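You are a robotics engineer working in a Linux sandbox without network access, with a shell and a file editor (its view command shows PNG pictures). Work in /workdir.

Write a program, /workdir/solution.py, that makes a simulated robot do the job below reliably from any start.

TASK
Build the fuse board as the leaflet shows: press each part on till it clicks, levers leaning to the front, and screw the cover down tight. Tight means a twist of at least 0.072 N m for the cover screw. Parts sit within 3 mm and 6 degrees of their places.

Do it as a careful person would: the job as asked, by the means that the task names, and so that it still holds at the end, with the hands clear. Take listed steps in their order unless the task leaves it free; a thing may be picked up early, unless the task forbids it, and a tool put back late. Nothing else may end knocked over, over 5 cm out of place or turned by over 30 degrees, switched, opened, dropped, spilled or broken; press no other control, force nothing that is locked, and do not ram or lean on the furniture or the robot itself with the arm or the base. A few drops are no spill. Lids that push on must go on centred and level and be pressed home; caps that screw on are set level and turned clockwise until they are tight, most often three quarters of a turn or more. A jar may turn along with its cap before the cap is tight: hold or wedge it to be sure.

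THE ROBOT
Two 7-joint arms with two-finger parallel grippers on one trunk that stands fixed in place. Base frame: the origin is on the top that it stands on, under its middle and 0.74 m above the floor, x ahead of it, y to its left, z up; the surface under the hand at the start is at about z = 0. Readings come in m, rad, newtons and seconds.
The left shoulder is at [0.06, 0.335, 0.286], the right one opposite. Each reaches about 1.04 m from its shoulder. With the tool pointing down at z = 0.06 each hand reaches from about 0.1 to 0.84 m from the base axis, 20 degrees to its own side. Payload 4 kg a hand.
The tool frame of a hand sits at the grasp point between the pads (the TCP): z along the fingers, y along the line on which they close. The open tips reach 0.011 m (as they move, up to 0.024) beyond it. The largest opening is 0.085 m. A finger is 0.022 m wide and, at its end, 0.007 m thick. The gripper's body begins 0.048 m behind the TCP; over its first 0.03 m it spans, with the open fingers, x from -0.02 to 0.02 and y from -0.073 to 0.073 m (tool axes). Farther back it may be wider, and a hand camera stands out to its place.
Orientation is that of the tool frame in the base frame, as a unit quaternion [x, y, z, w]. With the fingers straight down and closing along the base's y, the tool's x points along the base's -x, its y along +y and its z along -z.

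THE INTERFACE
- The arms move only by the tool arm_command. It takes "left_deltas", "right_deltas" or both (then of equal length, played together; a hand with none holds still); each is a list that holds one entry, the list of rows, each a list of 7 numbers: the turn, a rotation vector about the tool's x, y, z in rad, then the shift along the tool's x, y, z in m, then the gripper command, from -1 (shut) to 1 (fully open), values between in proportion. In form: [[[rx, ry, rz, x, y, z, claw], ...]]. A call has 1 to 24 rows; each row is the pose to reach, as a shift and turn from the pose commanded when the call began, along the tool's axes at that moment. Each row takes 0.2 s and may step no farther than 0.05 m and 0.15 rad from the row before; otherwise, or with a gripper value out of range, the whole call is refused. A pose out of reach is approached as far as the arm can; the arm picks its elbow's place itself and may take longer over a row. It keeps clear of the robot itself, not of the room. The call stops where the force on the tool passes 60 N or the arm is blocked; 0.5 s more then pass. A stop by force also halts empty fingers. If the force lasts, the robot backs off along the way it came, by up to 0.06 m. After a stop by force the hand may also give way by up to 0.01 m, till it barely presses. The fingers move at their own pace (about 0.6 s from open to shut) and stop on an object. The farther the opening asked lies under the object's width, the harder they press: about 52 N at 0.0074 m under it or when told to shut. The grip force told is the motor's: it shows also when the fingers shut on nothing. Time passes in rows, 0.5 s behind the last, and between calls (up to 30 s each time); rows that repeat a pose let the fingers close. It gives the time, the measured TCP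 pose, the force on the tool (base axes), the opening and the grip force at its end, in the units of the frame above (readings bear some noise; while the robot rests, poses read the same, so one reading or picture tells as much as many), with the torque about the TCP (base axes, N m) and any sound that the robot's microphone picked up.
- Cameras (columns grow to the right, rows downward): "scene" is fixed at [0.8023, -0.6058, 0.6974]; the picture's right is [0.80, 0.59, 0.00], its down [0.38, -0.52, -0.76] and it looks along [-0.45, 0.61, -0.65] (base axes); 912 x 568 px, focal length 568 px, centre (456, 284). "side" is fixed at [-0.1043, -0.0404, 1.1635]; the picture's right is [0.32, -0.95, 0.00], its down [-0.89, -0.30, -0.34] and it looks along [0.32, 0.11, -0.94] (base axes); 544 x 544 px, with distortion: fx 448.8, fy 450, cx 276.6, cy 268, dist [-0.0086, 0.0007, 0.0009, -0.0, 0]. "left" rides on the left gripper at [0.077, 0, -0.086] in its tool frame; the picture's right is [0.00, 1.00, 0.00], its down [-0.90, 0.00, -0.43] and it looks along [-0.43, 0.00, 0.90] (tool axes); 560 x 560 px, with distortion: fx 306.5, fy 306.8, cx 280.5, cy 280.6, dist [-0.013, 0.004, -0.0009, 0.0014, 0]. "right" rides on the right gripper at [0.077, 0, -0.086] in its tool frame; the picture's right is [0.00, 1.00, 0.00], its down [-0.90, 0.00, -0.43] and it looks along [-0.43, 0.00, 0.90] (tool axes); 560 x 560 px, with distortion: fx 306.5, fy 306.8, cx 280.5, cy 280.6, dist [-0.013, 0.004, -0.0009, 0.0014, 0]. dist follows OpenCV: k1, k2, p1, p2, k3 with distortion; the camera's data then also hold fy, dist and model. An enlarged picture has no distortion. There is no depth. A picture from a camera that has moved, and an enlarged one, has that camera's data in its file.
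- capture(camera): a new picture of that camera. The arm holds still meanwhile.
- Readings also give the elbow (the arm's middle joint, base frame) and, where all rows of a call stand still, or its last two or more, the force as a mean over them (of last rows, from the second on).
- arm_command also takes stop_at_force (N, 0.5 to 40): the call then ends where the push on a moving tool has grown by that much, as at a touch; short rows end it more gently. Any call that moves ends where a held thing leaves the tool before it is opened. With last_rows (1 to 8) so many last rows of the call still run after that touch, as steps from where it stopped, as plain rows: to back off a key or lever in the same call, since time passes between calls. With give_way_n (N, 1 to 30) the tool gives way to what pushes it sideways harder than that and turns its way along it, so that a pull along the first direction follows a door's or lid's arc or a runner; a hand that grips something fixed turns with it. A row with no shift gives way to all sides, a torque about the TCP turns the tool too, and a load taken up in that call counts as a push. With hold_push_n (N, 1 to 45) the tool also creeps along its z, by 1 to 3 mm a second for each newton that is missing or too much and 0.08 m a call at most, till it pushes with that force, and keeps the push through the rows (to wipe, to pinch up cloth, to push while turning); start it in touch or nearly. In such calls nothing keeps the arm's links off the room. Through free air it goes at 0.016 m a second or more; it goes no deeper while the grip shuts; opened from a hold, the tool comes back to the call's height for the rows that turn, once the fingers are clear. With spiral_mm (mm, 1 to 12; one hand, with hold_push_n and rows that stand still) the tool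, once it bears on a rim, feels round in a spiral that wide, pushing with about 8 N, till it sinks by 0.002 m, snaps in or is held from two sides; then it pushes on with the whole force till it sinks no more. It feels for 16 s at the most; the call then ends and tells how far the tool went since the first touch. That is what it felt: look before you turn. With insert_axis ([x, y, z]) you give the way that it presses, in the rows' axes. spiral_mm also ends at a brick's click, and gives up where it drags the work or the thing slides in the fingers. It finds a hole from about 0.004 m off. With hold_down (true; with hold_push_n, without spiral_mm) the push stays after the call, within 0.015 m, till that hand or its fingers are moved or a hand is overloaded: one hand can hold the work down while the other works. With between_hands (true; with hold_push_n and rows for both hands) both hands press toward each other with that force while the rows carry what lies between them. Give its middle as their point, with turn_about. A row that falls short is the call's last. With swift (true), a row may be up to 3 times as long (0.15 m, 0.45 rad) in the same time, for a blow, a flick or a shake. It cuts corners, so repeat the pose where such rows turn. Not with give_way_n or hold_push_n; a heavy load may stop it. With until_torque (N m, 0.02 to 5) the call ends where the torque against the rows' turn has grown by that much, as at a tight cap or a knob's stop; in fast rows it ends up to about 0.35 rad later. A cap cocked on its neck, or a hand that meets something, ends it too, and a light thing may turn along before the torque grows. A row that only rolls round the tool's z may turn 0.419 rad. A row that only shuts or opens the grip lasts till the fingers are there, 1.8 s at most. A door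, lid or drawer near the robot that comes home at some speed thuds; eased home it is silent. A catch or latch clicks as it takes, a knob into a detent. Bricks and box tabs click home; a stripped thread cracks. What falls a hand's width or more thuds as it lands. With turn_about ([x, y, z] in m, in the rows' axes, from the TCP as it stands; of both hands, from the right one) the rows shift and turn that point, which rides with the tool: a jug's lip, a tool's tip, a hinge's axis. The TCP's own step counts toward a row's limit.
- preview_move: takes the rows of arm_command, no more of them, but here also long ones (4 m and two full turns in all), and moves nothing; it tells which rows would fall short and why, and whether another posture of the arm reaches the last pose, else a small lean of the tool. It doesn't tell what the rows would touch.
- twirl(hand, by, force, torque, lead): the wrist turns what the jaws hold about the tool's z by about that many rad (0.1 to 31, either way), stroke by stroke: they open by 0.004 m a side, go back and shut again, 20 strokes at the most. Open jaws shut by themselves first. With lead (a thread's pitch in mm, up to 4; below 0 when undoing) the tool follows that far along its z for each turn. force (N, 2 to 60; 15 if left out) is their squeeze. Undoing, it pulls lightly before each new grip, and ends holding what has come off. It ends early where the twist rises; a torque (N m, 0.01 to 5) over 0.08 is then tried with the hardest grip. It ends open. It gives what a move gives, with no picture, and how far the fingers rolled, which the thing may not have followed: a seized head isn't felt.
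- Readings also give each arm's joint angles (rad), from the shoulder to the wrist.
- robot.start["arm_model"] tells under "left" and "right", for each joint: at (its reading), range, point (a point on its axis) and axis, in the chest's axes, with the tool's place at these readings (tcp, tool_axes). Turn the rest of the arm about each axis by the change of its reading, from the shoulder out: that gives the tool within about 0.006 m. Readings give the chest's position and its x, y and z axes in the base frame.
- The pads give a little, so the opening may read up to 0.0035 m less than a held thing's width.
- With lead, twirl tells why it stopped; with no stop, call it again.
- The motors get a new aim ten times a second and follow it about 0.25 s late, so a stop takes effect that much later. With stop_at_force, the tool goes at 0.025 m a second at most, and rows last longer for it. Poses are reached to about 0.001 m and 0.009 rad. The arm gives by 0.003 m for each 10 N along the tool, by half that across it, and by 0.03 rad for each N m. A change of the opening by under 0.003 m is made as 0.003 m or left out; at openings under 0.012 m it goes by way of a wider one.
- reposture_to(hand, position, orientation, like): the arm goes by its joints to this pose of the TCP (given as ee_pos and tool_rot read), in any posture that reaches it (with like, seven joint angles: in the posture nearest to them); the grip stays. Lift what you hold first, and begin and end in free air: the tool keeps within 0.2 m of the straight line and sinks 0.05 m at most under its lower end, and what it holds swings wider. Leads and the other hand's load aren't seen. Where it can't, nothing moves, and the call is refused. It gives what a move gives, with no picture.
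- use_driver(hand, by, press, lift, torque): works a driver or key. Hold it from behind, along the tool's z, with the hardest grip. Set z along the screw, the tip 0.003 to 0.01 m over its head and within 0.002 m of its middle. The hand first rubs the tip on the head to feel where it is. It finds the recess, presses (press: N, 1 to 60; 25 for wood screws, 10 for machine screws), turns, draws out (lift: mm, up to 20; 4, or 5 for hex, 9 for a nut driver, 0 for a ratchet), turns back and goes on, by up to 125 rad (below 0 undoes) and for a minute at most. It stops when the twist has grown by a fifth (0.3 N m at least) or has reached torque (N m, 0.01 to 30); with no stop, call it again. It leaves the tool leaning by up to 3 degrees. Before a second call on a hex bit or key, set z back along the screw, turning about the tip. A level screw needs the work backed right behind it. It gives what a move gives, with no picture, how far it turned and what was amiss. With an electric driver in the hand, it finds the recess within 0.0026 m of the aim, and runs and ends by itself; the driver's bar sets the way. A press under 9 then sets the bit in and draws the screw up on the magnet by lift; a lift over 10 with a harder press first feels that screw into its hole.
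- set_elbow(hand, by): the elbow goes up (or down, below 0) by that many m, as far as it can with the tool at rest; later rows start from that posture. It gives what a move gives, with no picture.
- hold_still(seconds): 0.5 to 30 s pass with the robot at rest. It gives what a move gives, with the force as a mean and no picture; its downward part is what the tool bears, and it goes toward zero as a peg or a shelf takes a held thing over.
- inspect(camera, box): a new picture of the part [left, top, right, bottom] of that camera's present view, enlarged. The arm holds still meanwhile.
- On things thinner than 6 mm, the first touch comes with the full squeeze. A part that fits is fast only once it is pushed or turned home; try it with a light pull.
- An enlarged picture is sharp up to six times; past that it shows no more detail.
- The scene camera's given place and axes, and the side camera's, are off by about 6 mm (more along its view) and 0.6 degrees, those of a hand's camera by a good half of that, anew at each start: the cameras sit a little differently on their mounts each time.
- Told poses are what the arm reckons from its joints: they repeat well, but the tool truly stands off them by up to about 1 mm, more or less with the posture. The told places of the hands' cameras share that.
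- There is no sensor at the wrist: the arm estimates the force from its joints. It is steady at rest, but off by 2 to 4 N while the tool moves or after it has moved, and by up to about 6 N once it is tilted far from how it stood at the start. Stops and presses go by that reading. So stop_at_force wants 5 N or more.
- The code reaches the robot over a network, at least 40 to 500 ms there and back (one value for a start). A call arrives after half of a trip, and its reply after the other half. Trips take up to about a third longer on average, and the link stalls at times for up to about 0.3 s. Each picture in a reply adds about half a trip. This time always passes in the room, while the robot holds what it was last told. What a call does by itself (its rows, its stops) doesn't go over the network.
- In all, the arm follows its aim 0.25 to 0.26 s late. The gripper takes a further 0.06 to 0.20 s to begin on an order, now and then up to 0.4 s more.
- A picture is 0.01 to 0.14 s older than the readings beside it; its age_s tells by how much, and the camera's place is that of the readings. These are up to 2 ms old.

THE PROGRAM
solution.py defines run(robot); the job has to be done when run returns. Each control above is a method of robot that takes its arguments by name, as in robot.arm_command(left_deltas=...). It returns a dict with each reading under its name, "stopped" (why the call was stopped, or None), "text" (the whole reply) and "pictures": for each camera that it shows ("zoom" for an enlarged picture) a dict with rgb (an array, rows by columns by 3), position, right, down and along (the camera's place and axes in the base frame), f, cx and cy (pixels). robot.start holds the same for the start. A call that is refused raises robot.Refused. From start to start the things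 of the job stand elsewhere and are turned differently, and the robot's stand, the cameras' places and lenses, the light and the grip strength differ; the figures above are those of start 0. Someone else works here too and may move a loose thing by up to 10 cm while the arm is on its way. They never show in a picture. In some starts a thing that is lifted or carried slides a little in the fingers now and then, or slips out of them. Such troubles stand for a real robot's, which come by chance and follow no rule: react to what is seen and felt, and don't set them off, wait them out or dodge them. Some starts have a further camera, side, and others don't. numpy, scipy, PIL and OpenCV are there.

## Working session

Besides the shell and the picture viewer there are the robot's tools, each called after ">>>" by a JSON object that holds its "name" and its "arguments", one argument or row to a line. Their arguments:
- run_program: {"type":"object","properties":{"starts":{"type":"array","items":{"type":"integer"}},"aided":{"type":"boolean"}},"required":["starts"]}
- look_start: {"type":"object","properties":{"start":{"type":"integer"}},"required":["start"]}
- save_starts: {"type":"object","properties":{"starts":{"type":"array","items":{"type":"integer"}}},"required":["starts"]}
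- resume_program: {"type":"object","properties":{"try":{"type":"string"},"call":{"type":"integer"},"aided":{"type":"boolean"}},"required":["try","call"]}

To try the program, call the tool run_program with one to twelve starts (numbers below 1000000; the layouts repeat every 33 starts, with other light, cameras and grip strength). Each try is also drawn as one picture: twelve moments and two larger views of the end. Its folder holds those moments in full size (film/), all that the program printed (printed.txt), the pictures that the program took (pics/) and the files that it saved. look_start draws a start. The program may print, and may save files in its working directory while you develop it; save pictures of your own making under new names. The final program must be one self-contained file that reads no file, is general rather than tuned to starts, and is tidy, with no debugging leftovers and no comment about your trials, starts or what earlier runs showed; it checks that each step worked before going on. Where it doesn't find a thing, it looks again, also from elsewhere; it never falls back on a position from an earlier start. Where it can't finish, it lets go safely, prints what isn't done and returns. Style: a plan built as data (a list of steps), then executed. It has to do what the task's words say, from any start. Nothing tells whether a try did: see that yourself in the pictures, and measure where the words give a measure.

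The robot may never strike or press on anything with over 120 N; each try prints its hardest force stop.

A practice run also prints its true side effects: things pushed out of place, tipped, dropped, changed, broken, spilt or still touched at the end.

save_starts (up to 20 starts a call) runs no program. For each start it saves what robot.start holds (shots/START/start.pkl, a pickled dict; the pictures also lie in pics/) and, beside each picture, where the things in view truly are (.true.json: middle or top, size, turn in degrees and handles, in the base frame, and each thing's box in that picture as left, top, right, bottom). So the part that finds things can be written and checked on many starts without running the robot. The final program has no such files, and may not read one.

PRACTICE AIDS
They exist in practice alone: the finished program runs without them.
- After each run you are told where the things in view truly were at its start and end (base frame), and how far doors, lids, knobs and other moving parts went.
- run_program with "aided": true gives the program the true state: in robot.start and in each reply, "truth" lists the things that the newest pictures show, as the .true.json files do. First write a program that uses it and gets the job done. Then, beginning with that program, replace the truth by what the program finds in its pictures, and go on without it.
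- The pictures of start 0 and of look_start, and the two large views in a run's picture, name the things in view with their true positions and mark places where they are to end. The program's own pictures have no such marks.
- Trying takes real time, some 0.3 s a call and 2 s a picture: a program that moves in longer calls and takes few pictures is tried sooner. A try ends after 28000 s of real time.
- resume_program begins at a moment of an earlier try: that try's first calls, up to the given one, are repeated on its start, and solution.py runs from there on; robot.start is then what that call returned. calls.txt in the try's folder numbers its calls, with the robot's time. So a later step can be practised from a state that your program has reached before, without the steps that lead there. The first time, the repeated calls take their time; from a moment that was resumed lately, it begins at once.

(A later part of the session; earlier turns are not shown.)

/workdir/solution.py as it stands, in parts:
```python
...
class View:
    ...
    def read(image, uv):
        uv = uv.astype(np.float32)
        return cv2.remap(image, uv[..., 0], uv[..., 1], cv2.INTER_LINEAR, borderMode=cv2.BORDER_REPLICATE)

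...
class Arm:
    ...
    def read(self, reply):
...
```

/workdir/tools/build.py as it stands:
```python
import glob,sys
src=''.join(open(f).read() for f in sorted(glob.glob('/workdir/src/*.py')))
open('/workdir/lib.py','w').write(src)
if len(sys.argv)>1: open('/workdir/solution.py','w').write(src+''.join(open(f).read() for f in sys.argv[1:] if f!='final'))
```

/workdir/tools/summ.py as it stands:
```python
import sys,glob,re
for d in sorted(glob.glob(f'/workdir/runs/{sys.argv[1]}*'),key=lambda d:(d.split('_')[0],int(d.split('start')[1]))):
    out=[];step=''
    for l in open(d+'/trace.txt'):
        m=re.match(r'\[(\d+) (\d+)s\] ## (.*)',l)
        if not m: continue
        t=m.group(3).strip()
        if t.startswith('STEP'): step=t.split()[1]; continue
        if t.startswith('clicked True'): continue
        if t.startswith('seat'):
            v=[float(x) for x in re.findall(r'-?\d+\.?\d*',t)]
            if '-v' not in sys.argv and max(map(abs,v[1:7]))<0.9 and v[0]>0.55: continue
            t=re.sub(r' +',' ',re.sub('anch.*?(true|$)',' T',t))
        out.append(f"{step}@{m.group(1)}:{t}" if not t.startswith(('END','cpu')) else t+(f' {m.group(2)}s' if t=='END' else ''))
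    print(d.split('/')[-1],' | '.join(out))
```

```bash
cd /workdir && cat src/i_scout.py src/h_pilot.py
```

```text
# ---------------------------------------------------------------- looking

BOARD_TOP = 465                     # mm: how high the board at the back of the bench may be
WIDE_VIEWS = [                      # arm, camera's place, what it looks at, heading in degrees
    (1, (0.35, -0.11, 0.572), (0.28, -0.1, 0), 15), (1, (0.47, -0.22, 0.59), (0.5, -0.22, 0), 10),
    (1, (0.37, -0.41, 0.572), (0.3, -0.38, 0), -15), (0, (0.36, 0.52, 0.572), (0.28, 0.53, 0), 25),
    (0, (0.46, 0.42, 0.59), (0.48, 0.42, 0), 10), (0, (0.35, 0.16, 0.572), (0.28, 0.15, 0), -20),
    (0, (0.55, 0.08, 0.6), (0.78, 0, 0), -20)]
FOUND = 0.33                        # the grade from which a sighting counts
TRUST = 0.08                        # by how much a new idea of a thing's pose has to beat the old one, or an odd way up a usual one
RAW_SPREAD = np.array([8 * MM, 8 * MM, 8 * MM, 0.02, 0.02, 0.04])       # the errors of a view before calibration
VIEW_SPREAD = np.array([1.5 * MM, 1.5 * MM, MM, 0.004, 0.004, 0.006])   # and after it
GRIP_SPREAD = np.array([3 * MM, 0.8 * MM, 3 * MM, 0.012, 0.1, 0.012])
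PLACE_SPREAD = np.array([2 * MM, 1.5 * MM, 2 * MM, 0.015, 0.03, 0.015])


class Scout:
    """Keeps the poses of the things up to date from the hands' pictures."""

    def __init__(self, planner, pilot):
        self.planner, self.pilot, self.box = planner, pilot, planner.box

    def look(self, arm, at=None, span=0.0):
        """A view from an arm's camera; enlarged to span around a point, if one is given."""
        robot = [body for each in self.planner.arms for body in each.bodies()] + [(shape, np.eye(4)) for shape in mast_shapes()]
        return View(arm.picture(at, span), arm.pose @ arm.camera, arm.mount, robot)

    def vacant(self, thing, at, *without):
        """Whether a thing at a pose would be clear of all else that is known."""
        others = [(shape if thing.small else shape.envelope, T) for shape, T in self.planner.bodies(thing, *without)]
        twins = (np.linalg.norm((apply(at, shape.middle) - apply(T, shape.middle))[:2]) for shape, T in others if shape.radius < SMALL)
        return thing.shape.clearance(at[None], others, SNUG)[0] > -3.5 * MM and not (thing.small and any(far < 0.013 for far in twins))

    def note(self, thing, seen):
        thing.pose, thing.seen = seen.pose, seen
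        for other in self.planner.things:
            if other.nest and other.nest[0] is thing:
                other.pose = seen.pose @ other.nest[1]
                other.sockets = (other.pose, *other.sockets[1:])

    def find(self, things, areas, views, fallen=True):
        """Searches areas (view, middle, span) for things and gives each its best sighting that is vacant. Tells those found."""
        sightings, bodies = [], self.planner.bodies(*things)
        for view, middle, span in areas:
            plans = cache(partial(Plan, view, middle=middle, span=span, bodies=bodies))
            for thing in things:
                for way_up, template in enumerate(thing.templates[:None if fallen else len(thing.rests)]):
                    known = [(thing.pose, TRUST)] if thing.pose is not None and thing.template_at(thing.pose) is template else []
                    for guess, trust in known + [(guess, 0) for guess in plans(template.cell).search(template, 8 if thing.small else 3)]:
                        gaps = (gap(guess, seen.pose) for _, seen, other in sightings if other is thing)
                        if self.vacant(thing, guess, *things) and not any(far < 2 * template.cell and angle < 0.12 for far, angle in gaps):
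                            familiar = thing.pose is not None and np.linalg.norm(apply(guess, thing.shape.middle) - thing.middle) < 0.012
                            seen = examine(template, guess, views, bodies, 2 * template.cell, familiar)
                            sightings.append((seen.grade + trust - TRUST * (way_up >= len(thing.rests)), seen, thing))
        missing = list(things)
        for _, seen, thing in sorted(sightings, key=lambda entry: -entry[0]):
            if thing in missing and seen.grade > FOUND and self.vacant(thing, seen.pose, *missing):
                self.note(thing, seen)
                missing.remove(thing)
        return [thing for thing in things if thing not in missing]

    def refine(self, thing, views):
        """Fits a thing that has been found more closely, and turns it round if its colours call for that and its edges allow it."""
        bodies = self.planner.bodies(thing)
        seen = examine(thing.seen.template, thing.pose, views, bodies)
        if template := thing.template_at(turned := thing.reversed(seen.pose)):
            old, new = (examine(*idea, views, bodies, familiar=False) for idea in ((seen.template, seen.pose), (template, turned)))
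            if new.grade > old.grade + TRUST and new.support > old.support - TRUST / 2:
                seen = examine(template, turned, views, bodies)
        if seen.grade > FOUND:
            self.note(thing, seen)
        return seen

    def sight(self, thing, view, spread, reaches, aside=(0,)):
        """A fixed thing as one view shows it, with all the errors of that view: the best of the fits that start so many mm aside."""
        starts, bodies = [nudge(thing.pose, step) for step in steps(x=aside, y=aside)], self.planner.bodies(thing)
        fits = (fit(thing.shape, start, [view], pose(start[:3, 3]), spread, reaches, bodies) for start in starts)
        return max(fits, key=lambda seen: seen.support)

    def calibrate(self, views):
        """Finds how the cameras truly sit on the hands, from (arm, view) of the box."""
        for reaches, aside in (((10, 6, 3, 2), (0, -8, 8)), ((3, 2, 1), (0, -3, 3)), ((2, 1), (0,))):
            fits = [(arm, view, self.sight(self.box, view, RAW_SPREAD, np.array(reaches) * MM, aside)) for arm, view in views
                    if view.shows(apply(self.box.pose, self.box.shape.vertices)).mean() > 0.6]
            sightings = [(arm.side, view.told, inv(view.pose) @ seen.pose, seen.doubt) for arm, view, seen in fits if seen.support > 0.45]
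            self.box.pose = calibrate(self.box.pose, sightings, {arm.side: arm.mount for arm in self.planner.arms})

    def fence(self, floor, *solids):
        """Keeps the hands above a floor, and away from the mast and from solids in the frame of the box."""
        self.planner.floor = floor
        self.planner.fixtures = [(shape, np.eye(4)) for shape in mast_shapes()] + [(Shape([solid]), self.box.pose) for solid in solids]

    def sweep(self):
        """Looks over the bench from high up, and finds the box. Gives (arm, view, what it looks at) for each picture."""
        arms, shots, boxes = self.planner.arms, [], []
        for arm in arms:
            arm.claw = FULL_OPENING
            arm.rise(max(BOARD_TOP * MM + 0.035 - arm.pose[2, 3], 0))
        self.fence(BOARD_TOP * MM - 0.01)
        for index, eye, target, heading in WIDE_VIEWS:
            if self.pilot.travel(arms[index], eye_pose(eye, target, heading * DEG)):
                shots.append((arms[index], view := self.look(arms[index]), np.array(target)))
                if self.find([self.box], [(view, np.array(target), 0.32)], [view]):
                    boxes.append(self.box.seen)
        if not boxes:
            raise Snag("the box isn't found")
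        self.note(self.box, max(boxes, key=lambda seen: seen.grade * seen.shown))
        return shots

    def circle(self):
        """Looks at the box closely with each hand, from several sides. Gives (arm, view) for each picture."""
        shots = []
        for arm, angle in itertools.product(self.planner.arms, (-85, 85, 0)):
            bearing = math.atan2(*(self.box.middle - arm.chain.shoulder)[1::-1])
            if self.pilot.overlook([arm], self.box.middle, 0.25, bearing + (angle + np.array([0, -15, 15])) * DEG):
                shots.append((arm, self.look(arm)))
        return shots

    def survey(self):
        """Calibrates the cameras on the box, finds all things, and fences off the board behind them and the wall at their side."""
        planner, shots = self.planner, self.sweep()
        self.fence(0.11, board := block("", both(1500), (420, 620), (0, BOARD_TOP)), block("", both(350), (190, 420), (0, 280)))
        self.calibrate(close := [shot[:2] for shot in shots] + self.circle())
        behind = apply(self.box.pose, (0, 0.32, 0.1))
        if arm := self.pilot.overlook(planner.arms, behind, 0.52):
            shots.append((arm, self.look(arm), behind))
        self.fence(0.3, board)
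        views, areas = [view for _, view, *_ in close + shots[-1:]], [(view, target, 0.32) for _, view, target in shots]
        wanted = [thing for thing in planner.things if thing is not self.box and not thing.nest]
        leaflet, *others = sorted(wanted, key=lambda thing: -thing.shape.radius)
        if not self.find([leaflet], [(view, behind, 0.18) for view, *_ in areas[-4:]], views):
            self.search(leaflet, behind)
        slid = (examine(leaflet.seen.template, nudge(leaflet.pose, step), views, planner.bodies(leaflet), 8 * MM)
                for step in steps(x=range(-72, 73, 12)))
        self.note(leaflet, max(slid, key=lambda seen: seen.grade))
        for group in (others[:1], others[1:]):
            self.find(group, areas, views, fallen=False)
        points = np.vstack([apply(thing.pose, (thing.bulk or thing.shape).vertices) for thing in planner.things if thing.pose is not None])
        points = apply(inv(self.box.pose), np.vstack([points, np.zeros(3), *(0.75 * arm.chain.shoulder for arm in planner.arms)]))
        planner.bench = ConvexHull(apply(self.box.pose, grid(*zip(points.min(0), points.max(0))))[:, :2]).equations
        left = points[:, 0].min() / MM - 150
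        self.fence(0.0, board, block("", (left - 300, left), both(1500), (0, 1500)))
        for thing in others:
            if thing.pose is None:
                self.search(thing)
            else:
                self.refine(thing, views)

    def confirm(self, arm, thing, view):
        """Whether a thing that has just been found holds good together with a second picture, from aslant. A small one is enlarged."""
        middle, radius, bodies = thing.middle, thing.shape.radius, self.planner.bodies(thing)
        zoom, avoided = ((middle, 0.04), 4 * unit(middle - view.pose[:3, 3])) if thing.small else ((), thing.pose[:3, 1])
        sights = [(sight, abs(sight @ avoided) + 3 * (not in_sight(middle - 0.2 * sight, middle[None], bodies)[0]))
                  for sight in sight_lines(35, 8)]
        views = [self.look(arm, *zoom) if zoom else view]
        if self.pilot.aim([arm], middle, 0.2 + 1.2 * radius, sights):
            views.append(self.look(arm, *zoom))
        thing.pose = None
        return bool(self.find([thing], [(each, middle, radius + 0.012) for each in views], views)) and thing.seen.grade > 1.3 * FOUND

    def spy(self, thing, place):
        """Whether a lost thing is found around a place. The hands keep high enough to pass over it."""
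        planner, floor = self.planner, self.planner.floor
        planner.floor, found = max(floor, 0.09), False
        with suppress(Snag):
            if arm := self.pilot.overlook([arm for arm in planner.arms if not arm.load], place, 0.28 + 1.2 * thing.shape.radius):
                self.review(view := self.look(arm), thing)
                found = self.find([thing], [(view, place, 0.22)], [view]) and self.confirm(arm, thing, view)
        planner.floor, thing.pose = floor, thing.pose if found else None
        return found

    def search(self, thing, start=None):
        """Looks for a thing: in its sockets, then near to start or to where it was last, then from many places."""
        if start is None:
            known = [each.middle for each in self.planner.things if each.pose is not None]
            start = np.median(known, axis=0) if thing.pose is None else thing.middle
        thing.pose = thing.nest = None
        caught = (self.stands(thing, at) if thing.small else np.linalg.norm((at[:3, 3] - start)[:2]) < 0.06 and self.sits(thing, at)
                  for at in thing.sockets)
        if any(caught) or self.spy(thing, start * (1, 1, 0) + 0.02 * Z):
            return
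        places, bench = grid(*(np.arange(low, high, 0.2) for low, high in BENCH.T), [0.02]), self.planner.bench
        if bench is not None:
            places = places[(places[:, :2] @ bench[:, :2].T + bench[:, 2]).max(1) < 0.12]
        places = places[np.argsort(np.linalg.norm(places - start, axis=1))]
        if not any(self.spy(thing, place) for place in [*places, *places[:16] + (0.07, 0.07, 0)]):
            raise Stuck(f"the {thing.name} can't be found")

    def sides(self, point, distance):
        """Brings an idle hand's camera to see a point from three sides in turn. Yields the arm each time."""
        idle = [arm for arm in self.planner.arms if not arm.load]
        for side in np.split(sight_lines(35, 12), 3):
            if arm := self.pilot.aim(idle, point, distance, [(sight, 0.0) for sight in side]):
                yield arm

    def sits(self, thing, at):
        """Whether a part is seen to have fallen into its place, or nearly so."""
        def ranked(guesses):
            return sorted((examine(thing.template_at(at), guess, views, bodies) for guess in guesses), key=lambda seen: -seen.grade)

        thing.pose, thing.seen, bodies = at, None, self.planner.bodies(thing)
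        views = [self.look(arm) for arm in self.sides(thing.middle, 0.22 + thing.shape.radius)]
        poses = [seen.pose for seen in ranked(nudge(at, step) for step in steps(x=range(-12, 13, 6), z=range(0, 19, 3)))[:5]]
        for spread in (2 * PLACE_SPREAD, PLACE_SPREAD):
            poses = [best_fit(thing.shape, each, views, each @ pose(thing.shape.middle), spread, steps(), bodies).pose for each in poses]
        thing.pose = next((seen.pose for seen in ranked(poses) if seen.grade > 1.3 * FOUND), None)
        return thing.pose is not None

    def stands(self, thing, at, arm=None):
        """Whether a small thing is seen to stand in a hole: by an arm from where that is, or else from other sides."""
        thing.pose, thing.seen, middle = at, None, apply(at, thing.shape.middle)
        arms = itertools.chain([arm] if arm else [], self.sides(middle, 0.22))
        aslant = (each for each in arms if unit(apply(each.pose, CAMERA) - middle)[2] < 0.94)
        for error, support in (self.centre(each, thing.shape, at) for each in aslant):
            if support > 0.53 and np.linalg.norm(error[:3, 3]) < 3 * MM:
                return True
        thing.pose = None
        return False

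    def review(self, view, *without):
        """Checks the loose things that a view shows, and follows those that have been moved."""
        for thing in self.planner.things:
            followed = thing.loose and thing.seen and thing.pose is not None and not thing.small and thing not in without
            if followed and view.shows(thing.middle[None])[0]:
                here = examine(thing.seen.template, thing.pose, [view], self.planner.bodies(thing))
                if here.shown > 0.7 and here.grade < 0.7 * FOUND:
                    before = thing.seen
                    if self.find([thing], [(view, thing.middle, 0.13)], [view]) and thing.seen.grade < 1.5 * FOUND:
                        self.note(thing, before)

    def respot(self, arm, thing):
        """Looks anew at a thing on the bench, or at one that stands on another. Tells whether it is in the picture."""
        view = self.look(arm)
        self.review(view, thing)
        if thing.seen and not thing.small:
            return bool(self.find([thing], [(view, thing.middle, 0.12)], [view])) and self.refine(thing, [view]).shown > 0.4
        if thing.nest:
            self.refine(thing.nest[0], [view])
        if thing.small:
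            view = self.look(arm, thing.middle, 0.04)
        seen = self.sight(thing, view, VIEW_SPREAD * (1, 1, 0, 0, 0, 0), (2 * MM, MM, MM / 2))
        thing.pose = seen.pose
        return seen.support > 0.35

    def centre(self, arm, shape, at):
        """Finds a small round thing at a known height. Gives its shift from a pose, and how well the view bears that out."""
        view = self.look(arm, apply(at, shape.middle), 0.03)
        seen = best_fit(shape, at, [view], pose(at[:3, 3]), np.array([1.5, 1.5, 0, 0, 0, 0]) * MM, steps(x=(-2, 0, 2), y=(-2, 0, 2)), ())
        return seen.pose @ inv(at), seen.support

    def sense_load(self, arm, view):
        """Finds how a held thing sits between the pads. Tells how well the view bears that out."""
        thing = arm.load
        settle = partial(best_fit, thing.shape, thing.pose, [view], arm.pads, GRIP_SPREAD, bodies=self.planner.bodies(thing))
        seen = settle(steps())
        for enough, slides, pitches in ((0.76, (-5, 0, 5), (0,)), (0.58, range(-14, 15, 7), range(-24, 25, 12))):
            if seen.support < enough and (slid := settle(steps(x=slides, z=slides, pitch=pitches))).support > seen.support + 0.12:
                seen = slid
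        kept, turned = (fit(thing.shape, at, [view], arm.pads, GRIP_SPREAD / 3, (1.5 * MM, MM), self.planner.bodies(thing))
                        for at in (seen.pose, thing.reversed(seen.pose)))
        if max(seen.support, kept.support) + 0.06 < turned.support > 0.66:
            seen = turned
        arm.hold(thing, replace(arm.grip, pose=inv(seen.pose) @ arm.pose))
        return seen.support

    def anchor(self, view, thing):
        """Shifts a view so that a fixed thing shows where it is known to be. Gives the shift; None if too little of it shows."""
        seen = self.sight(thing, view, VIEW_SPREAD, (4 * MM, 2 * MM, MM, MM / 2))
        if seen.support < 0.4 or np.linalg.det(seen.doubt) > np.prod(VIEW_SPREAD ** 2) / 500:
            return None
        view.told = (error := thing.pose @ inv(seen.pose)) @ view.told
        return error

    def gauge(self, holder, views, anchor):
        """Fits a held thing as views show it against a fixed one. The first view is the holder's."""
        thing, errors = holder.load, [self.anchor(view, anchor) for view in views]
        own = np.eye(4) if errors[0] is None else errors[0]
        seen = best_fit(thing.shape, own @ thing.pose, [view for view, error in zip(views, errors) if error is not None], own @ holder.pads,
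                        PLACE_SPREAD, [*steps(x=(0, -3, 3)), *steps(z=(-3, 3))], self.planner.bodies(thing))
        if own is errors[0]:
            holder.hold(thing, replace(holder.grip, pose=inv(seen.pose) @ own @ holder.pose))
        return seen


# ---------------------------------------------------------------- moving about

ALL_ROUND = np.arange(12) * 30 * DEG
WATCH_DISTANCE = 0.28


def sight_lines(tilt, count):
    """Directions all round that are tilt degrees off the vertical."""
    return spin(Z, np.arange(count) * 2 * math.pi / count) @ spin(Y, tilt * DEG) @ -Z


def eye_pose(eye, target, heading):
    """The tool pose from which the hand's camera, on the side of heading, sees target well clear of the fingers."""
    ahead = unit(np.subtract(target, eye))
    side = unit(np.cross(ahead, (math.cos(heading), math.sin(heading), 0)))
    return pose(eye, np.column_stack([np.cross(side, ahead), side, ahead])) @ turn(Y * 8 * DEG) @ pose(-CAMERA)


class Pilot:
    """Takes the arms along planned routes, one at a time."""

    def __init__(self, planner):
        self.planner = planner
        self.trails = {arm: [] for arm in planner.arms}

    def drive(self, arm, goal, then=()):
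        """Tells whether there was a route. An arm that balks goes back the way it came, and the arms keep farther apart after that."""
        if (rows := self.planner.route(arm, goal, then)) is None:
            return False
        way = [arm.pose, *rows]
        try:
            arm.run(rows)
        except Balk:
            self.planner.padding = WIDE_PADDING
            arm.play(way[np.argmin([np.dot(gap(arm.pose, T), (1, 0.3)) for T in way])::-1])
            raise
        if len(rows) > 6:
            self.trails[arm] = way[-2::-1]
        return True

    def retrace(self, arm):
        """Backs out of a tight place by the way that the arm came."""
        trail, self.trails[arm] = self.trails[arm], []
        if trail and gap(arm.pose, trail[0])[0] < 0.05:
            arm.run([*line(arm.pose, trail[0], 0.02), *trail])

    def park(self, arm):
        """Takes an arm up and aside, and straightens out its joints if they have wound up."""
        goal = arm.chain.tool(arm.parked)
        if gap(arm.pose, goal)[0] > 0.02 and not self.drive(arm, goal):
            self.retrace(arm)
            if not self.drive(arm, goal):
                arm.rise(max(goal[2, 3] - 0.04 - arm.pose[2, 3], 0))
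        if np.abs(arm.q - arm.parked).max() > 0.7 and arm.pose[2, 3] > goal[2, 3] - 0.1:
            arm.reposture(goal, arm.parked)

    def travel(self, arm, goal, then=(), alone=True):
        """Brings the tool to goal, the other arm out of the way first. Tells whether there was a route."""
        arm.errand = goal
        if alone:
            self.park(self.planner.other(arm))
        if self.drive(arm, goal, then):
            return True
        self.park(arm)
        if not (arrived := self.drive(arm, goal, then)):
            arm.shunned.append((goal, math.inf))
        return arrived

    def aim(self, arms, target, distance, sights, headings=ALL_ROUND, busy=()):
        """Brings one of the arms' cameras to see target along the best of the (direction, cost). Gives that arm, or None."""
        planner, bodies = self.planner, self.planner.bodies() + list(busy)
        tools = np.array([eye_pose(target - distance * sight, target, heading) for sight, _ in sights for heading in headings])
        roomy = planner.room(gripper_shape(FULL_OPENING), tools, bodies, 0.03) >= 0.03
        tools, costs = tools[roomy], np.repeat([cost for _, cost in sights], len(headings))[roomy]
        ranks = sorted((cost, i, k) for i, arm in enumerate(arms) for cost, k in planner.ranked(arm, tools, costs))
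        reachable = ((arms[i], tools[k]) for _, i, k in ranks[:150] if planner.reaches(arms[i], tools[k:k + 1], busy=busy))
        return next((arm for arm, tool in itertools.islice(reachable, 3) if self.travel(arm, tool, alone=not busy)), None)

    def overlook(self, arms, target, distance, headings=ALL_ROUND):
        """The same, from above."""
        sights = [(-Z, 0.0)] + [(sight, tilt / 40) for tilt in (20, 40) for sight in sight_lines(tilt, 8)]
        return self.aim(arms, target, distance, sights, headings)

    def watch(self, worker, at, marks):
        """Brings the idle arm's camera to see points on the worker's load at a pose, from where the worker's own can't judge them."""
        tool, target = at @ worker.grip.pose, marks.mean(0)
        along = worker.chain.follow(worker.q, line(worker.pose, tool, 0.02))
        down = [(gripper_shape(worker.grip.width + SLACK), tool), *worker.links(worker.q if along is None else along[-1], PADDING)]
        own, bodies = unit(target - apply(tool, CAMERA)), self.planner.bodies(worker.load) + down
        sights = [(sight, 5 * (1 - in_sight(target - WATCH_DISTANCE * sight, marks, bodies).mean())
                   + 2 * (sight @ tool[:3, 0]) ** 2 + 2 * (sight @ own) ** 2) for tilt in (35, 50, 65) for sight in sight_lines(tilt, 16)]
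        helper = self.planner.other(worker)
        helper.claw = FULL_OPENING
        return self.aim([helper], target, WATCH_DISTANCE, sights, busy=[*worker.bodies(PADDING), *down, (worker.load.shape, at)])
```

```bash
cd /workdir && echo "dict()" > tmp/cfg.txt && python tools/build.py tools/devrun.py && python -c "import ast;ast.parse(open('solution.py').read())"
```

```text
(no output)
```

>>> {"name": "run_program", "arguments": {
  "starts": [455,453,458,459,460,461,462,463,464,465],
  "aided": true
}}

```text
start 455: the program ran to its end; ended at 1750 s after 1091 calls; force stops 0; side effects: none; picture: runs/072_start455/film.png
truly, at the start (base frame, m): fuse board cover middle [0.367, 0.506, 0.025], turned -87.0 degrees; blank module middle [0.261, 0.003, 0.036], turned -70.0 degrees; green breaker middle [0.138, -0.029, 0.041], turned -89.0 degrees; yellow breaker middle [0.132, -0.187, 0.041], turned -114.0 degrees; grey breaker middle [0.27, -0.236, 0.041], turned -82.0 degrees; blue breaker middle [0.141, 0.057, 0.041], turned -66.0 degrees; purple breaker middle [0.117, -0.103, 0.041], turned -119.0 degrees; earth leakage trip middle [0.432, -0.338, 0.018], turned -70.0 degrees; surge module middle [0.367, -0.213, 0.037], turned -55.0 degrees; main isolator middle [0.458, -0.022, 0.018], turned -43.0 degrees; busbar middle [0.134, 0.51, 0.01], turned -71.0 degrees; green terminal bar middle [0.469, -0.126, 0.008], turned 127.0 degrees; blue terminal bar middle [0.624, -0.219, 0.008], turned -169.0 degrees; green screwdriver middle [0.469, 0.153, 0.015], turned -87.0 degrees; leaflet middle [0.643, 0.127, 0.133], turned -93.0 degrees
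truly, at the end (base frame, m): fuse board cover middle [0.316, 0.185, 0.065], turned -90.0 degrees; blank module middle [0.306, 0.275, 0.045], turned -90.0 degrees; green breaker middle [0.306, 0.257, 0.05], turned -90.0 degrees; yellow breaker middle [0.305, 0.239, 0.05], turned -90.0 degrees; grey breaker middle [0.305, 0.221, 0.05], turned -90.0 degrees; blue breaker middle [0.306, 0.203, 0.05], turned -90.0 degrees; purple breaker middle [0.306, 0.185, 0.05], turned -90.0 degrees; earth leakage trip middle [0.305, 0.159, 0.05], turned -90.0 degrees; surge module middle [0.306, 0.131, 0.046], turned -90.0 degrees; main isolator middle [0.305, 0.105, 0.05], turned -90.0 degrees; busbar middle [0.263, 0.212, 0.061], turned -90.0 degrees; green terminal bar middle [0.381, 0.243, 0.043], turned -89.0 degrees; blue terminal bar middle [0.381, 0.127, 0.043], turned 90.0 degrees; cover screw middle [0.315, 0.062, 0.069], turned 99.0 degrees

start 453: the program ran to its end; ended at 2025 s after 1216 calls; force stops 0; side effects: none; picture: runs/072_start453/film.png
truly, at the start (base frame, m): fuse board cover middle [0.383, 0.526, 0.025], turned -92.0 degrees; blank module middle [0.426, -0.096, 0.036], turned -106.0 degrees; green breaker middle [0.115, 0.041, 0.041], turned -103.0 degrees; yellow breaker middle [0.164, -0.267, 0.041], turned -86.0 degrees; grey breaker middle [0.219, -0.189, 0.041], turned -111.0 degrees; blue breaker middle [0.245, 0.013, 0.041], turned -95.0 degrees; purple breaker middle [0.246, -0.091, 0.041], turned -120.0 degrees; earth leakage trip middle [0.546, -0.223, 0.018], turned -44.0 degrees; surge module middle [0.35, -0.153, 0.037], turned -106.0 degrees; main isolator middle [0.116, -0.068, 0.018], turned 72.0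 degrees; busbar middle [0.106, 0.579, 0.01], turned -162.0 degrees; green terminal bar middle [0.227, -0.344, 0.008], turned -163.0 degrees; blue terminal bar middle [0.395, -0.013, 0.008], turned 42.0 degrees; leaflet middle [0.652, 0.28, 0.133], turned -88.0 degrees; green screwdriver middle [0.491, 0.234, 0.015], turned -79.0 degrees
truly, at the end (base frame, m): fuse board cover middle [0.316, 0.184, 0.065], turned -90.0 degrees; blank module middle [0.305, 0.275, 0.045], turned -90.0 degrees; green breaker middle [0.305, 0.257, 0.05], turned -90.0 degrees; yellow breaker middle [0.306, 0.239, 0.05], turned -90.0 degrees; grey breaker middle [0.306, 0.221, 0.05], turned -90.0 degrees; blue breaker middle [0.306, 0.203, 0.05], turned -90.0 degrees; purple breaker middle [0.306, 0.185, 0.05], turned -90.0 degrees; earth leakage trip middle [0.306, 0.159, 0.05], turned -90.0 degrees; surge module middle [0.306, 0.131, 0.046], turned -90.0 degrees; main isolator middle [0.305, 0.104, 0.05], turned -90.0 degrees; blue terminal bar middle [0.381, 0.127, 0.043], turned -90.0 degrees; cover screw middle [0.315, 0.062, 0.069], turned 98.0 degrees

start 458: the program ran to its end; ended at 446 s after 190 calls; force stops 0; side effects: none; picture: runs/072_start458/film.png
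truly, at the start (base frame, m): fuse board cover middle [0.371, 0.502, 0.025], turned -86.0 degrees; blank module middle [0.395, -0.108, 0.036], turned -73.0 degrees; green breaker middle [0.184, -0.067, 0.041], turned -103.0 degrees; yellow breaker middle [0.137, -0.177, 0.041], turned -84.0 degrees; grey breaker middle [0.263, -0.221, 0.041], turned -100.0 degrees; blue breaker middle [0.16, 0.058, 0.041], turned -106.0 degrees; purple breaker middle [0.118, -0.017, 0.041], turned -100.0 degrees; earth leakage trip middle [0.341, -0.166, 0.041], turned -95.0 degrees; surge module middle [0.372, -0.251, 0.037], turned -58.0 degrees; main isolator middle [0.375, -0.009, 0.018], turned -43.0 degrees; busbar middle [0.108, 0.479, 0.01], turned -33.0 degrees; green terminal bar middle [0.481, -0.236, 0.008], turned 17.0 degrees; blue terminal bar middle [0.596, -0.084, 0.008], turned 151.0 degrees; cover screw middle [0.226, 0.442, 0.016], turned -90.0 degrees; cover screw middle [0.226, 0.398, 0.016], turned -90.0 degrees; leaflet middle [0.631, 0.202, 0.133], turned -93.0 degrees
truly, at the end (base frame, m): fuse board cover middle [0.371, 0.502, 0.025], turned -86.0 degrees; blank module middle [0.395, -0.108, 0.036], turned -73.0 degrees; green breaker middle [0.184, -0.067, 0.041], turned -103.0 degrees; yellow breaker middle [0.137, -0.177, 0.041], turned -84.0 degrees; grey breaker middle [0.263, -0.221, 0.041], turned -100.0 degrees; blue breaker middle [0.16, 0.058, 0.041], turned -106.0 degrees; purple breaker middle [0.118, -0.017, 0.041], turned -100.0 degrees; earth leakage trip middle [0.341, -0.166, 0.041], turned -95.0 degrees; surge module middle [0.372, -0.251, 0.037], turned -58.0 degrees; main isolator middle [0.375, -0.009, 0.018], turned -43.0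 degrees; busbar middle [0.108, 0.479, 0.01], turned -33.0 degrees; green terminal bar middle [0.381, 0.243, 0.043], turned 90.0 degrees; blue terminal bar middle [0.55, -0.057, 0.008], turned 151.0 degrees; cover screw middle [0.226, 0.442, 0.016], turned -90.0 degrees; cover screw middle [0.226, 0.398, 0.016], turned -90.0 degrees
STUCK it went wrong too often

start 459: the program ran to its end; ended at 916 s after 424 calls; force stops 0; side effects: none; picture: runs/072_start459/film.png
truly, at the start (base frame, m): fuse board cover middle [0.313, 0.585, 0.025], turned -88.0 degrees; blank module middle [0.24, -0.081, 0.036], turned -120.0 degrees; green breaker middle [0.123, -0.017, 0.041], turned -79.0 degrees; yellow breaker middle [0.064, -0.113, 0.041], turned -94.0 degrees; grey breaker middle [0.213, -0.188, 0.041], turned -98.0 degrees; blue breaker middle [0.229, 0.036, 0.041], turned -85.0 degrees; purple breaker middle [0.085, -0.075, 0.041], turned -94.0 degrees; earth leakage trip middle [0.214, -0.31, 0.018], turned -44.0 degrees; surge module middle [0.34, -0.102, 0.037], turned -121.0 degrees; main isolator middle [0.465, -0.05, 0.018], turned -112.0 degrees; busbar middle [0.073, 0.465, 0.01], turned 85.0 degrees; green terminal bar middle [0.484, -0.212, 0.008], turned -141.0 degrees; blue terminal bar middle [0.341, 0.029, 0.008], turned 28.0 degrees; leaflet middle [0.575, 0.291, 0.133], turned -91.0 degrees; green screwdriver middle [0.427, 0.158, 0.015], turned -88.0 degrees
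truly, at the end (base frame, m): fuse board cover middle [0.313, 0.585, 0.025], turned -88.0 degrees; blank module middle [0.24, -0.081, 0.036], turned -120.0 degrees; green breaker middle [0.123, -0.017, 0.041], turned -79.0 degrees; yellow breaker middle [0.064, -0.113, 0.041], turned -94.0 degrees; grey breaker middle [0.213, -0.188, 0.041], turned -98.0 degrees; blue breaker middle [0.229, 0.036, 0.041], turned -85.0 degrees; purple breaker middle [0.085, -0.075, 0.041], turned -94.0 degrees; earth leakage trip middle [0.214, -0.31, 0.018], turned -44.0 degrees; surge module middle [0.34, -0.102, 0.037], turned -121.0 degrees; main isolator middle [0.277, 0.223, 0.032], turned 0.0 degrees; busbar middle [0.073, 0.465, 0.01], turned 85.0 degrees; green terminal bar middle [0.331, 0.293, 0.043], turned -90.0 degrees; blue terminal bar middle [0.331, 0.177, 0.043], turned -90.0 degrees
STUCK the isolator can't be found

start 460: the program ran to its end; ended at 2103 s after 1246 calls; force stops 1, the hardest at 60 N; side effects: none; picture: runs/072_start460/film.png
truly, at the start (base frame, m): fuse board cover middle [0.308, 0.57, 0.025], turned -89.0 degrees; blank module middle [0.39, 0.072, 0.036], turned -83.0 degrees; green breaker middle [0.11, -0.021, 0.041], turned -98.0 degrees; yellow breaker middle [0.148, -0.221, 0.041], turned -65.0 degrees; grey breaker middle [0.059, -0.135, 0.041], turned -81.0 degrees; blue breaker middle [0.279, 0.02, 0.041], turned -125.0 degrees; purple breaker middle [0.167, -0.069, 0.041], turned -104.0 degrees; earth leakage trip middle [0.394, -0.247, 0.018], turned 92.0 degrees; surge module middle [0.325, -0.105, 0.037], turned -86.0 degrees; main isolator middle [0.041, 0.13, 0.018], turned -134.0 degrees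; busbar middle [-0.023, 0.429, 0.01], turned 93.0 degrees; green terminal bar middle [0.291, -0.261, 0.008], turned 79.0 degrees; blue terminal bar middle [0.428, -0.094, 0.008], turned 97.0 degrees; green screwdriver middle [0.423, 0.294, 0.015], turned -89.0 degrees; leaflet middle [0.605, 0.195, 0.133], turned -88.0 degrees
truly, at the end (base frame, m): fuse board cover middle [0.266, 0.234, 0.065], turned -90.0 degrees; blank module middle [0.255, 0.325, 0.045], turned -90.0 degrees; green breaker middle [0.256, 0.307, 0.05], turned -90.0 degrees; yellow breaker middle [0.255, 0.289, 0.05], turned -90.0 degrees; grey breaker middle [0.256, 0.271, 0.05], turned -90.0 degrees; blue breaker middle [0.255, 0.253, 0.05], turned -90.0 degrees; purple breaker middle [0.256, 0.235, 0.05], turned -90.0 degrees; earth leakage trip middle [0.255, 0.208, 0.05], turned -90.0 degrees; surge module middle [0.256, 0.181, 0.046], turned -90.0 degrees; main isolator middle [0.255, 0.155, 0.05], turned -90.0 degrees; busbar middle [0.213, 0.262, 0.061], turned -91.0 degrees; green terminal bar middle [0.331, 0.293, 0.043], turned -90.0 degrees; blue terminal bar middle [0.331, 0.177, 0.043], turned 90.0 degrees; cover screw middle [0.265, 0.112, 0.069], turned 102.0 degrees

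start 461: the program ran to its end; ended at 2153 s after 1224 calls; force stops 0; side effects: none; picture: runs/072_start461/film.png
truly, at the start (base frame, m): fuse board cover middle [0.374, 0.263, 0.025], turned -82.0 degrees; blank module middle [0.33, -0.388, 0.036], turned -75.0 degrees; green breaker middle [0.116, -0.254, 0.041], turned -90.0 degrees; yellow breaker middle [0.346, -0.533, 0.041], turned -76.0 degrees; grey breaker middle [0.199, -0.475, 0.041], turned -119.0 degrees; blue breaker middle [0.327, -0.271, 0.041], turned -111.0 degrees; purple breaker middle [0.231, -0.38, 0.041], turned -124.0 degrees; earth leakage trip middle [0.454, -0.261, 0.018], turned -178.0 degrees; surge module middle [0.465, -0.407, 0.037], turned -103.0 degrees; main isolator middle [0.098, -0.134, 0.018], turned 158.0 degrees; busbar middle [0.145, 0.111, 0.01], turned -76.0 degrees; green terminal bar middle [0.583, -0.474, 0.008], turned -138.0 degrees; blue terminal bar middle [0.206, -0.275, 0.008], turned 91.0 degrees; cover screw middle [0.225, 0.192, 0.016], turned -90.0 degrees; cover screw middle [0.225, 0.148, 0.016], turned -90.0 degrees; leaflet middle [0.655, -0.049, 0.133], turned -92.0 degrees
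truly, at the end (base frame, m): fuse board cover middle [0.317, -0.066, 0.065], turned -90.0 degrees; blank module middle [0.305, 0.025, 0.045], turned -90.0 degrees; green breaker middle [0.306, 0.007, 0.05], turned -90.0 degrees; yellow breaker middle [0.306, -0.011, 0.05], turned -90.0 degrees; grey breaker middle [0.306, -0.029, 0.05], turned -90.0 degrees; blue breaker middle [0.305, -0.047, 0.05], turned -90.0 degrees; purple breaker middle [0.305, -0.065, 0.05], turned -90.0 degrees; earth leakage trip middle [0.306, -0.092, 0.05], turned -90.0 degrees; surge module middle [0.306, -0.119, 0.046], turned -90.0 degrees; main isolator middle [0.306, -0.146, 0.05], turned -90.0 degrees; busbar middle [0.263, -0.038, 0.061], turned -90.0 degrees; green terminal bar middle [0.382, -0.007, 0.043], turned -90.0 degrees; blue terminal bar middle [0.382, -0.123, 0.043], turned 90.0 degrees; cover screw middle [0.316, -0.188, 0.07], turned 110.0 degrees; cover screw middle [0.315, 0.058, 0.069], turned 171.0 degrees

start 462: the program ran to its end; ended at 2053 s after 1165 calls; force stops 0; side effects: none; picture: runs/072_start462/film.png
truly, at the start (base frame, m): fuse board cover middle [0.384, 0.505, 0.025], turned 88.0 degrees; blank module middle [0.442, -0.008, 0.036], turned -65.0 degrees; green breaker middle [0.142, -0.018, 0.041], turned -115.0 degrees; yellow breaker middle [0.206, -0.271, 0.041], turned -95.0 degrees; grey breaker middle [0.24, -0.212, 0.041], turned -66.0 degrees; blue breaker middle [0.255, -0.07, 0.041], turned -110.0 degrees; purple breaker middle [0.279, -0.138, 0.041], turned -84.0 degrees; earth leakage trip middle [0.479, -0.109, 0.018], turned -103.0 degrees; surge module middle [0.431, -0.243, 0.037], turned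 -104.0 degrees; main isolator middle [0.451, -0.336, 0.018], turned -152.0 degrees; busbar middle [0.157, 0.599, 0.01], turned -113.0 degrees; green terminal bar middle [0.267, -0.368, 0.008], turned -2.0 degrees; blue terminal bar middle [0.016, -0.146, 0.008], turned -44.0 degrees; green screwdriver middle [0.478, 0.198, 0.015], turned -91.0 degrees; leaflet middle [0.635, 0.287, 0.133], turned -97.0 degrees
truly, at the end (base frame, m): fuse board cover middle [0.316, 0.184, 0.065], turned -90.0 degrees; blank module middle [0.306, 0.275, 0.045], turned -90.0 degrees; green breaker middle [0.306, 0.257, 0.05], turned -90.0 degrees; yellow breaker middle [0.306, 0.239, 0.05], turned -90.0 degrees; grey breaker middle [0.305, 0.221, 0.05], turned -90.0 degrees; blue breaker middle [0.306, 0.203, 0.05], turned -90.0 degrees; purple breaker middle [0.306, 0.185, 0.05], turned -90.0 degrees; earth leakage trip middle [0.305, 0.159, 0.05], turned -90.0 degrees; surge module middle [0.305, 0.131, 0.046], turned -90.0 degrees; main isolator middle [0.305, 0.105, 0.05], turned -90.0 degrees; green terminal bar middle [0.381, 0.243, 0.043], turned 90.0 degrees; blue terminal bar middle [0.381, 0.127, 0.043], turned 90.0 degrees; cover screw middle [0.315, 0.062, 0.069], turned -154.0 degrees

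start 463: the program ran to its end; ended at 1881 s after 1069 calls; force stops 0; side effects: none; picture: runs/072_start463/film.png
truly, at the start (base frame, m): fuse board cover middle [0.362, 0.391, 0.025], turned -90.0 degrees; blank module middle [0.341, -0.151, 0.036], turned -87.0 degrees; green breaker middle [0.128, -0.168, 0.041], turned -99.0 degrees; yellow breaker middle [0.283, -0.331, 0.041], turned -109.0 degrees; grey breaker middle [0.125, -0.235, 0.041], turned -99.0 degrees; blue breaker middle [0.2, -0.111, 0.041], turned -71.0 degrees; purple breaker middle [0.229, -0.208, 0.041], turned -120.0 degrees; earth leakage trip middle [0.219, -0.421, 0.018], turned -146.0 degrees; surge module middle [0.372, -0.282, 0.037], turned -86.0 degrees; main isolator middle [0.455, -0.198, 0.018], turned -32.0 degrees; busbar middle [0.098, 0.208, 0.01], turned 40.0 degrees; green terminal bar middle [0.607, -0.187, 0.008], turned -53.0 degrees; blue terminal bar middle [0.141, 0.013, 0.008], turned 5.0 degrees; cover screw middle [0.225, 0.342, 0.016], turned -90.0 degrees; leaflet middle [0.65, 0.093, 0.133], turned -91.0 degrees; green screwdriver middle [0.505, 0.018, 0.015], turned -94.0 degrees
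truly, at the end (base frame, m): fuse board cover middle [0.316, 0.085, 0.065], turned -90.0 degrees; blank module middle [0.306, 0.175, 0.045], turned -90.0 degrees; green breaker middle [0.306, 0.157, 0.05], turned -90.0 degrees; yellow breaker middle [0.305, 0.139, 0.05], turned -90.0 degrees; grey breaker middle [0.305, 0.121, 0.05], turned -90.0 degrees; blue breaker middle [0.306, 0.103, 0.05], turned -90.0 degrees; purple breaker middle [0.305, 0.085, 0.05], turned -90.0 degrees; earth leakage trip middle [0.305, 0.058, 0.05], turned -90.0 degrees; surge module middle [0.306, 0.031, 0.046], turned -90.0 degrees; main isolator middle [0.305, 0.005, 0.05], turned -90.0 degrees; busbar middle [0.263, 0.112, 0.061], turned -90.0 degrees; green terminal bar middle [0.381, 0.143, 0.043], turned -90.0 degrees; blue terminal bar middle [0.381, 0.027, 0.043], turned 90.0 degrees; cover screw middle [0.316, -0.038, 0.069], turned 66.0 degrees

start 464: the program ran to its end; ended at 2061 s after 1134 calls; force stops 0; side effects: none; picture: runs/072_start464/film.png
truly, at the start (base frame, m): fuse board cover middle [0.412, 0.334, 0.025], turned -92.0 degrees; blank module middle [0.375, -0.196, 0.036], turned -75.0 degrees; green breaker middle [0.233, -0.275, 0.041], turned -100.0 degrees; yellow breaker middle [0.198, -0.434, 0.041], turned -94.0 degrees; grey breaker middle [0.213, -0.375, 0.041], turned -101.0 degrees; blue breaker middle [0.242, -0.199, 0.041], turned -108.0 degrees; purple breaker middle [0.188, -0.325, 0.041], turned -103.0 degrees; earth leakage trip middle [0.28, -0.537, 0.018], turned -150.0 degrees; surge module middle [0.348, -0.389, 0.037], turned -57.0 degrees; main isolator middle [0.089, -0.132, 0.018], turned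 -78.0 degrees; busbar middle [0.107, 0.158, 0.01], turned 146.0 degrees; green terminal bar middle [0.645, -0.378, 0.008], turned 103.0 degrees; blue terminal bar middle [0.542, -0.357, 0.008], turned -10.0 degrees; leaflet middle [0.654, -0.06, 0.133], turned -92.0 degrees; green screwdriver middle [0.49, -0.023, 0.015], turned -101.0 degrees
truly, at the end (base frame, m): fuse board cover middle [0.316, -0.015, 0.065], turned -90.0 degrees; blank module middle [0.306, 0.075, 0.045], turned -90.0 degrees; green breaker middle [0.305, 0.057, 0.05], turned -90.0 degrees; yellow breaker middle [0.306, 0.039, 0.05], turned -90.0 degrees; grey breaker middle [0.305, 0.021, 0.05], turned -90.0 degrees; blue breaker middle [0.305, 0.003, 0.05], turned -90.0 degrees; purple breaker middle [0.306, -0.015, 0.05], turned -90.0 degrees; earth leakage trip middle [0.305, -0.042, 0.05], turned -90.0 degrees; surge module middle [0.306, -0.069, 0.046], turned -90.0 degrees; main isolator middle [0.306, -0.096, 0.05], turned -90.0 degrees; busbar middle [0.263, 0.012, 0.061], turned -90.0 degrees; green terminal bar middle [0.381, 0.043, 0.043], turned 91.0 degrees; blue terminal bar middle [0.382, -0.073, 0.043], turned 91.0 degrees; cover screw middle [0.316, -0.138, 0.069], turned -67.0 degrees

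start 465: the program ran to its end; ended at 1967 s after 1062 calls; force stops 0; side effects: none; picture: runs/072_start465/film.png
truly, at the start (base frame, m): fuse board cover middle [0.395, 0.533, 0.025], turned -98.0 degrees; blank module middle [0.304, 0.006, 0.036], turned -102.0 degrees; green breaker middle [0.224, -0.078, 0.041], turned -102.0 degrees; yellow breaker middle [0.243, -0.276, 0.041], turned -64.0 degrees; grey breaker middle [0.138, -0.168, 0.041], turned -63.0 degrees; blue breaker middle [0.156, 0.034, 0.041], turned -82.0 degrees; purple breaker middle [0.252, -0.166, 0.041], turned -69.0 degrees; earth leakage trip middle [0.5, -0.293, 0.018], turned -133.0 degrees; surge module middle [0.363, -0.221, 0.037], turned -85.0 degrees; main isolator middle [0.476, -0.136, 0.018], turned 134.0 degrees; busbar middle [0.158, 0.389, 0.01], turned -84.0 degrees; green terminal bar middle [0.417, -0.01, 0.008], turned -62.0 degrees; blue terminal bar middle [0.114, 0.178, 0.008], turned -103.0 degrees; leaflet middle [0.649, 0.211, 0.133], turned -88.0 degrees; green screwdriver middle [0.502, 0.194, 0.015], turned -92.0 degrees
truly, at the end (base frame, m): fuse board cover middle [0.316, 0.186, 0.065], turned -90.0 degrees; blank module middle [0.306, 0.275, 0.045], turned -90.0 degrees; green breaker middle [0.306, 0.257, 0.05], turned -90.0 degrees; yellow breaker middle [0.306, 0.239, 0.05], turned -90.0 degrees; grey breaker middle [0.306, 0.221, 0.05], turned -90.0 degrees; blue breaker middle [0.305, 0.203, 0.05], turned -90.0 degrees; purple breaker middle [0.305, 0.185, 0.05], turned -90.0 degrees; earth leakage trip middle [0.305, 0.158, 0.05], turned -90.0 degrees; surge module middle [0.306, 0.131, 0.046], turned -90.0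 degrees; main isolator middle [0.306, 0.104, 0.05], turned -90.0 degrees; busbar middle [0.263, 0.212, 0.061], turned -91.0 degrees; green terminal bar middle [0.381, 0.243, 0.043], turned 90.0 degrees; blue terminal bar middle [0.381, 0.127, 0.043], turned 90.0 degrees; cover screw middle [0.315, 0.062, 0.069], turned 100.0 degrees
```

```bash
cd /workdir && python tools/summ.py 072
```

```text
072_start453 2@124:the fingers shut to 0 mm at the blue bar | 13@782:touched -0.7 | 13@786:seat [0. 0. 0.] [0. 0. 0.] true [0.9 0.8 0. ] | 16@1017:wound 74 max 0.32 | 16@1018:tight at 0.27 N m | 17@1189:wound 75 max 0.55 | 17@1190:tight at 0.44 N m | END 2025s | cpu 229 wall 3071 mem 369
072_start455 13@649:touched -1.0 | 13@653:seat [0. 0. 0.] [0. 0. 0.] true [0.7 0.5 0. ] | 16@888:wound 75 max 0.43 | 16@889:tight at 0.39 N m | 17@1064:wound 75 max 0.49 | 17@1065:tight at 0.42 N m | END 1750s | cpu 213 wall 2718 mem 386
072_start458 2@113:the fingers shut to 0 mm at the blue bar | 2@121:no way to take the blue bar is found | 2@129:no way to take the blue bar is found | 2@140:no way to take the blue bar is found | 2@148:no way to take the blue bar is found | 2@157:no way to take the blue bar is found | 2@165:no way to take the blue bar is found | 2@172:no way to take the blue bar is found | 2@179:no way to take the blue bar is found | 2@187:no way to take the blue bar is found | 2@187:STUCK it went wrong too often | cpu 144 wall 826 mem 370
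072_start459 3@152:the isolator wasn't lifted: stopped in row 5 (right hand): the held thing left the tool; the commanded pose is now the measured one | 3@170:the isolator is not as it was | 3@187:something is under the isolator | 3@206:the right arm was stopped: stopped in row 12 (right hand): the held thing left the tool; the commanded pose is now the measured one | 3@226:sits isolator False | 3@422:STUCK the isolator can't be found | cpu 142 wall 1317 mem 369
072_start460 8@455:the grey breaker wasn't lifted: stopped in row 4 (right hand): the force on the tool passed its limit at 60 N (the readings are from after the stop); the commanded pose is now the measured one | 12@738:the fingers shut to 0 mm at the busbar | 13@813:touched -0.4 | 13@817:seat [0. 0. 0.] [0. 0. 0.] true [0.5 0.1 0. ] | 16@1050:wound 76 max 0.42 | 16@1051:tight at 0.38 N m | 17@1218:wound 75 max 0.40 | 17@1219:tight at 0.32 N m | END 2103s | cpu 251 wall 3177 mem 370
072_start461 4@212:the surge module wasn't lifted: stopped in row 4 (right hand): the held thing left the tool; the commanded pose is now the measured one | 13@687:touched 0.4 | 13@691:seat [0. 0. 0.] [0. 0. 0.] true [-0.3 0.4 0. ] | 15@716:the second screw is no longer held as it was | 16@1032:wound 75 max 0.60 | 16@1033:tight at 0.45 N m | 17@1196:wound 74 max 0.37 | 17@1197:tight at 0.25 N m | END 2152s | cpu 254 wall 3324 mem 467
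072_start462 13@704:touched -0.5 | 13@708:seat [0. 0. 0.] [0. 0. 0.] true [1.1 1.1 0. ] | 16@802:reposture_to was refused: it found no way there; nothing moved | 16@968:wound 74 max 0.48 | 16@969:tight at 0.40 N m | 17@1138:wound 74 max 0.37 | 17@1139:tight at 0.24 N m | END 2053s | cpu 224 wall 3126 mem 404
072_start463 1@67:the green bar can't be made out in the hand | 13@638:touched -0.8 | 13@642:seat [0. 0. 0.] [0. 0. 0.] true [0.6 0.8 0. ] | 14@647:the first screw is not as it was | 16@866:wound 73 max 0.39 | 16@867:tight at 0.35 N m | 17@1042:wound 76 max 0.41 | 17@1043:tight at 0.27 N m | END 1881s | cpu 255 wall 2977 mem 369
072_start464 12@577:the busbar wasn't lifted: stopped in row 5 (right hand): the held thing left the tool; the commanded pose is now the measured one | 12@599:the busbar wasn't lifted: stopped in row 5 (right hand): the held thing left the tool; the commanded pose is now the measured one | 13@697:touched -1.2 | 13@701:seat [0. 0. 0.] [0. 0. 0.] true [0.9 0.8 0. ] | 16@939:wound 74 max 0.34 | 16@940:tight at 0.30 N m | 17@1107:wound 76 max 0.43 | 17@1108:tight at 0.38 N m | END 2061s | cpu 273 wall 3219 mem 372
072_start465 13@623:touched -1.0 | 13@627:seat [0. 0. 0.] [0. 0. 0.] true [0.4 0.4 0. ] | 16@871:wound 75 max 0.45 | 16@872:tight at 0.31 N m | 17@1035:wound 75 max 0.53 | 17@1036:tight at 0.32 N m | END 1967s | cpu 224 wall 3035 mem 392
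```

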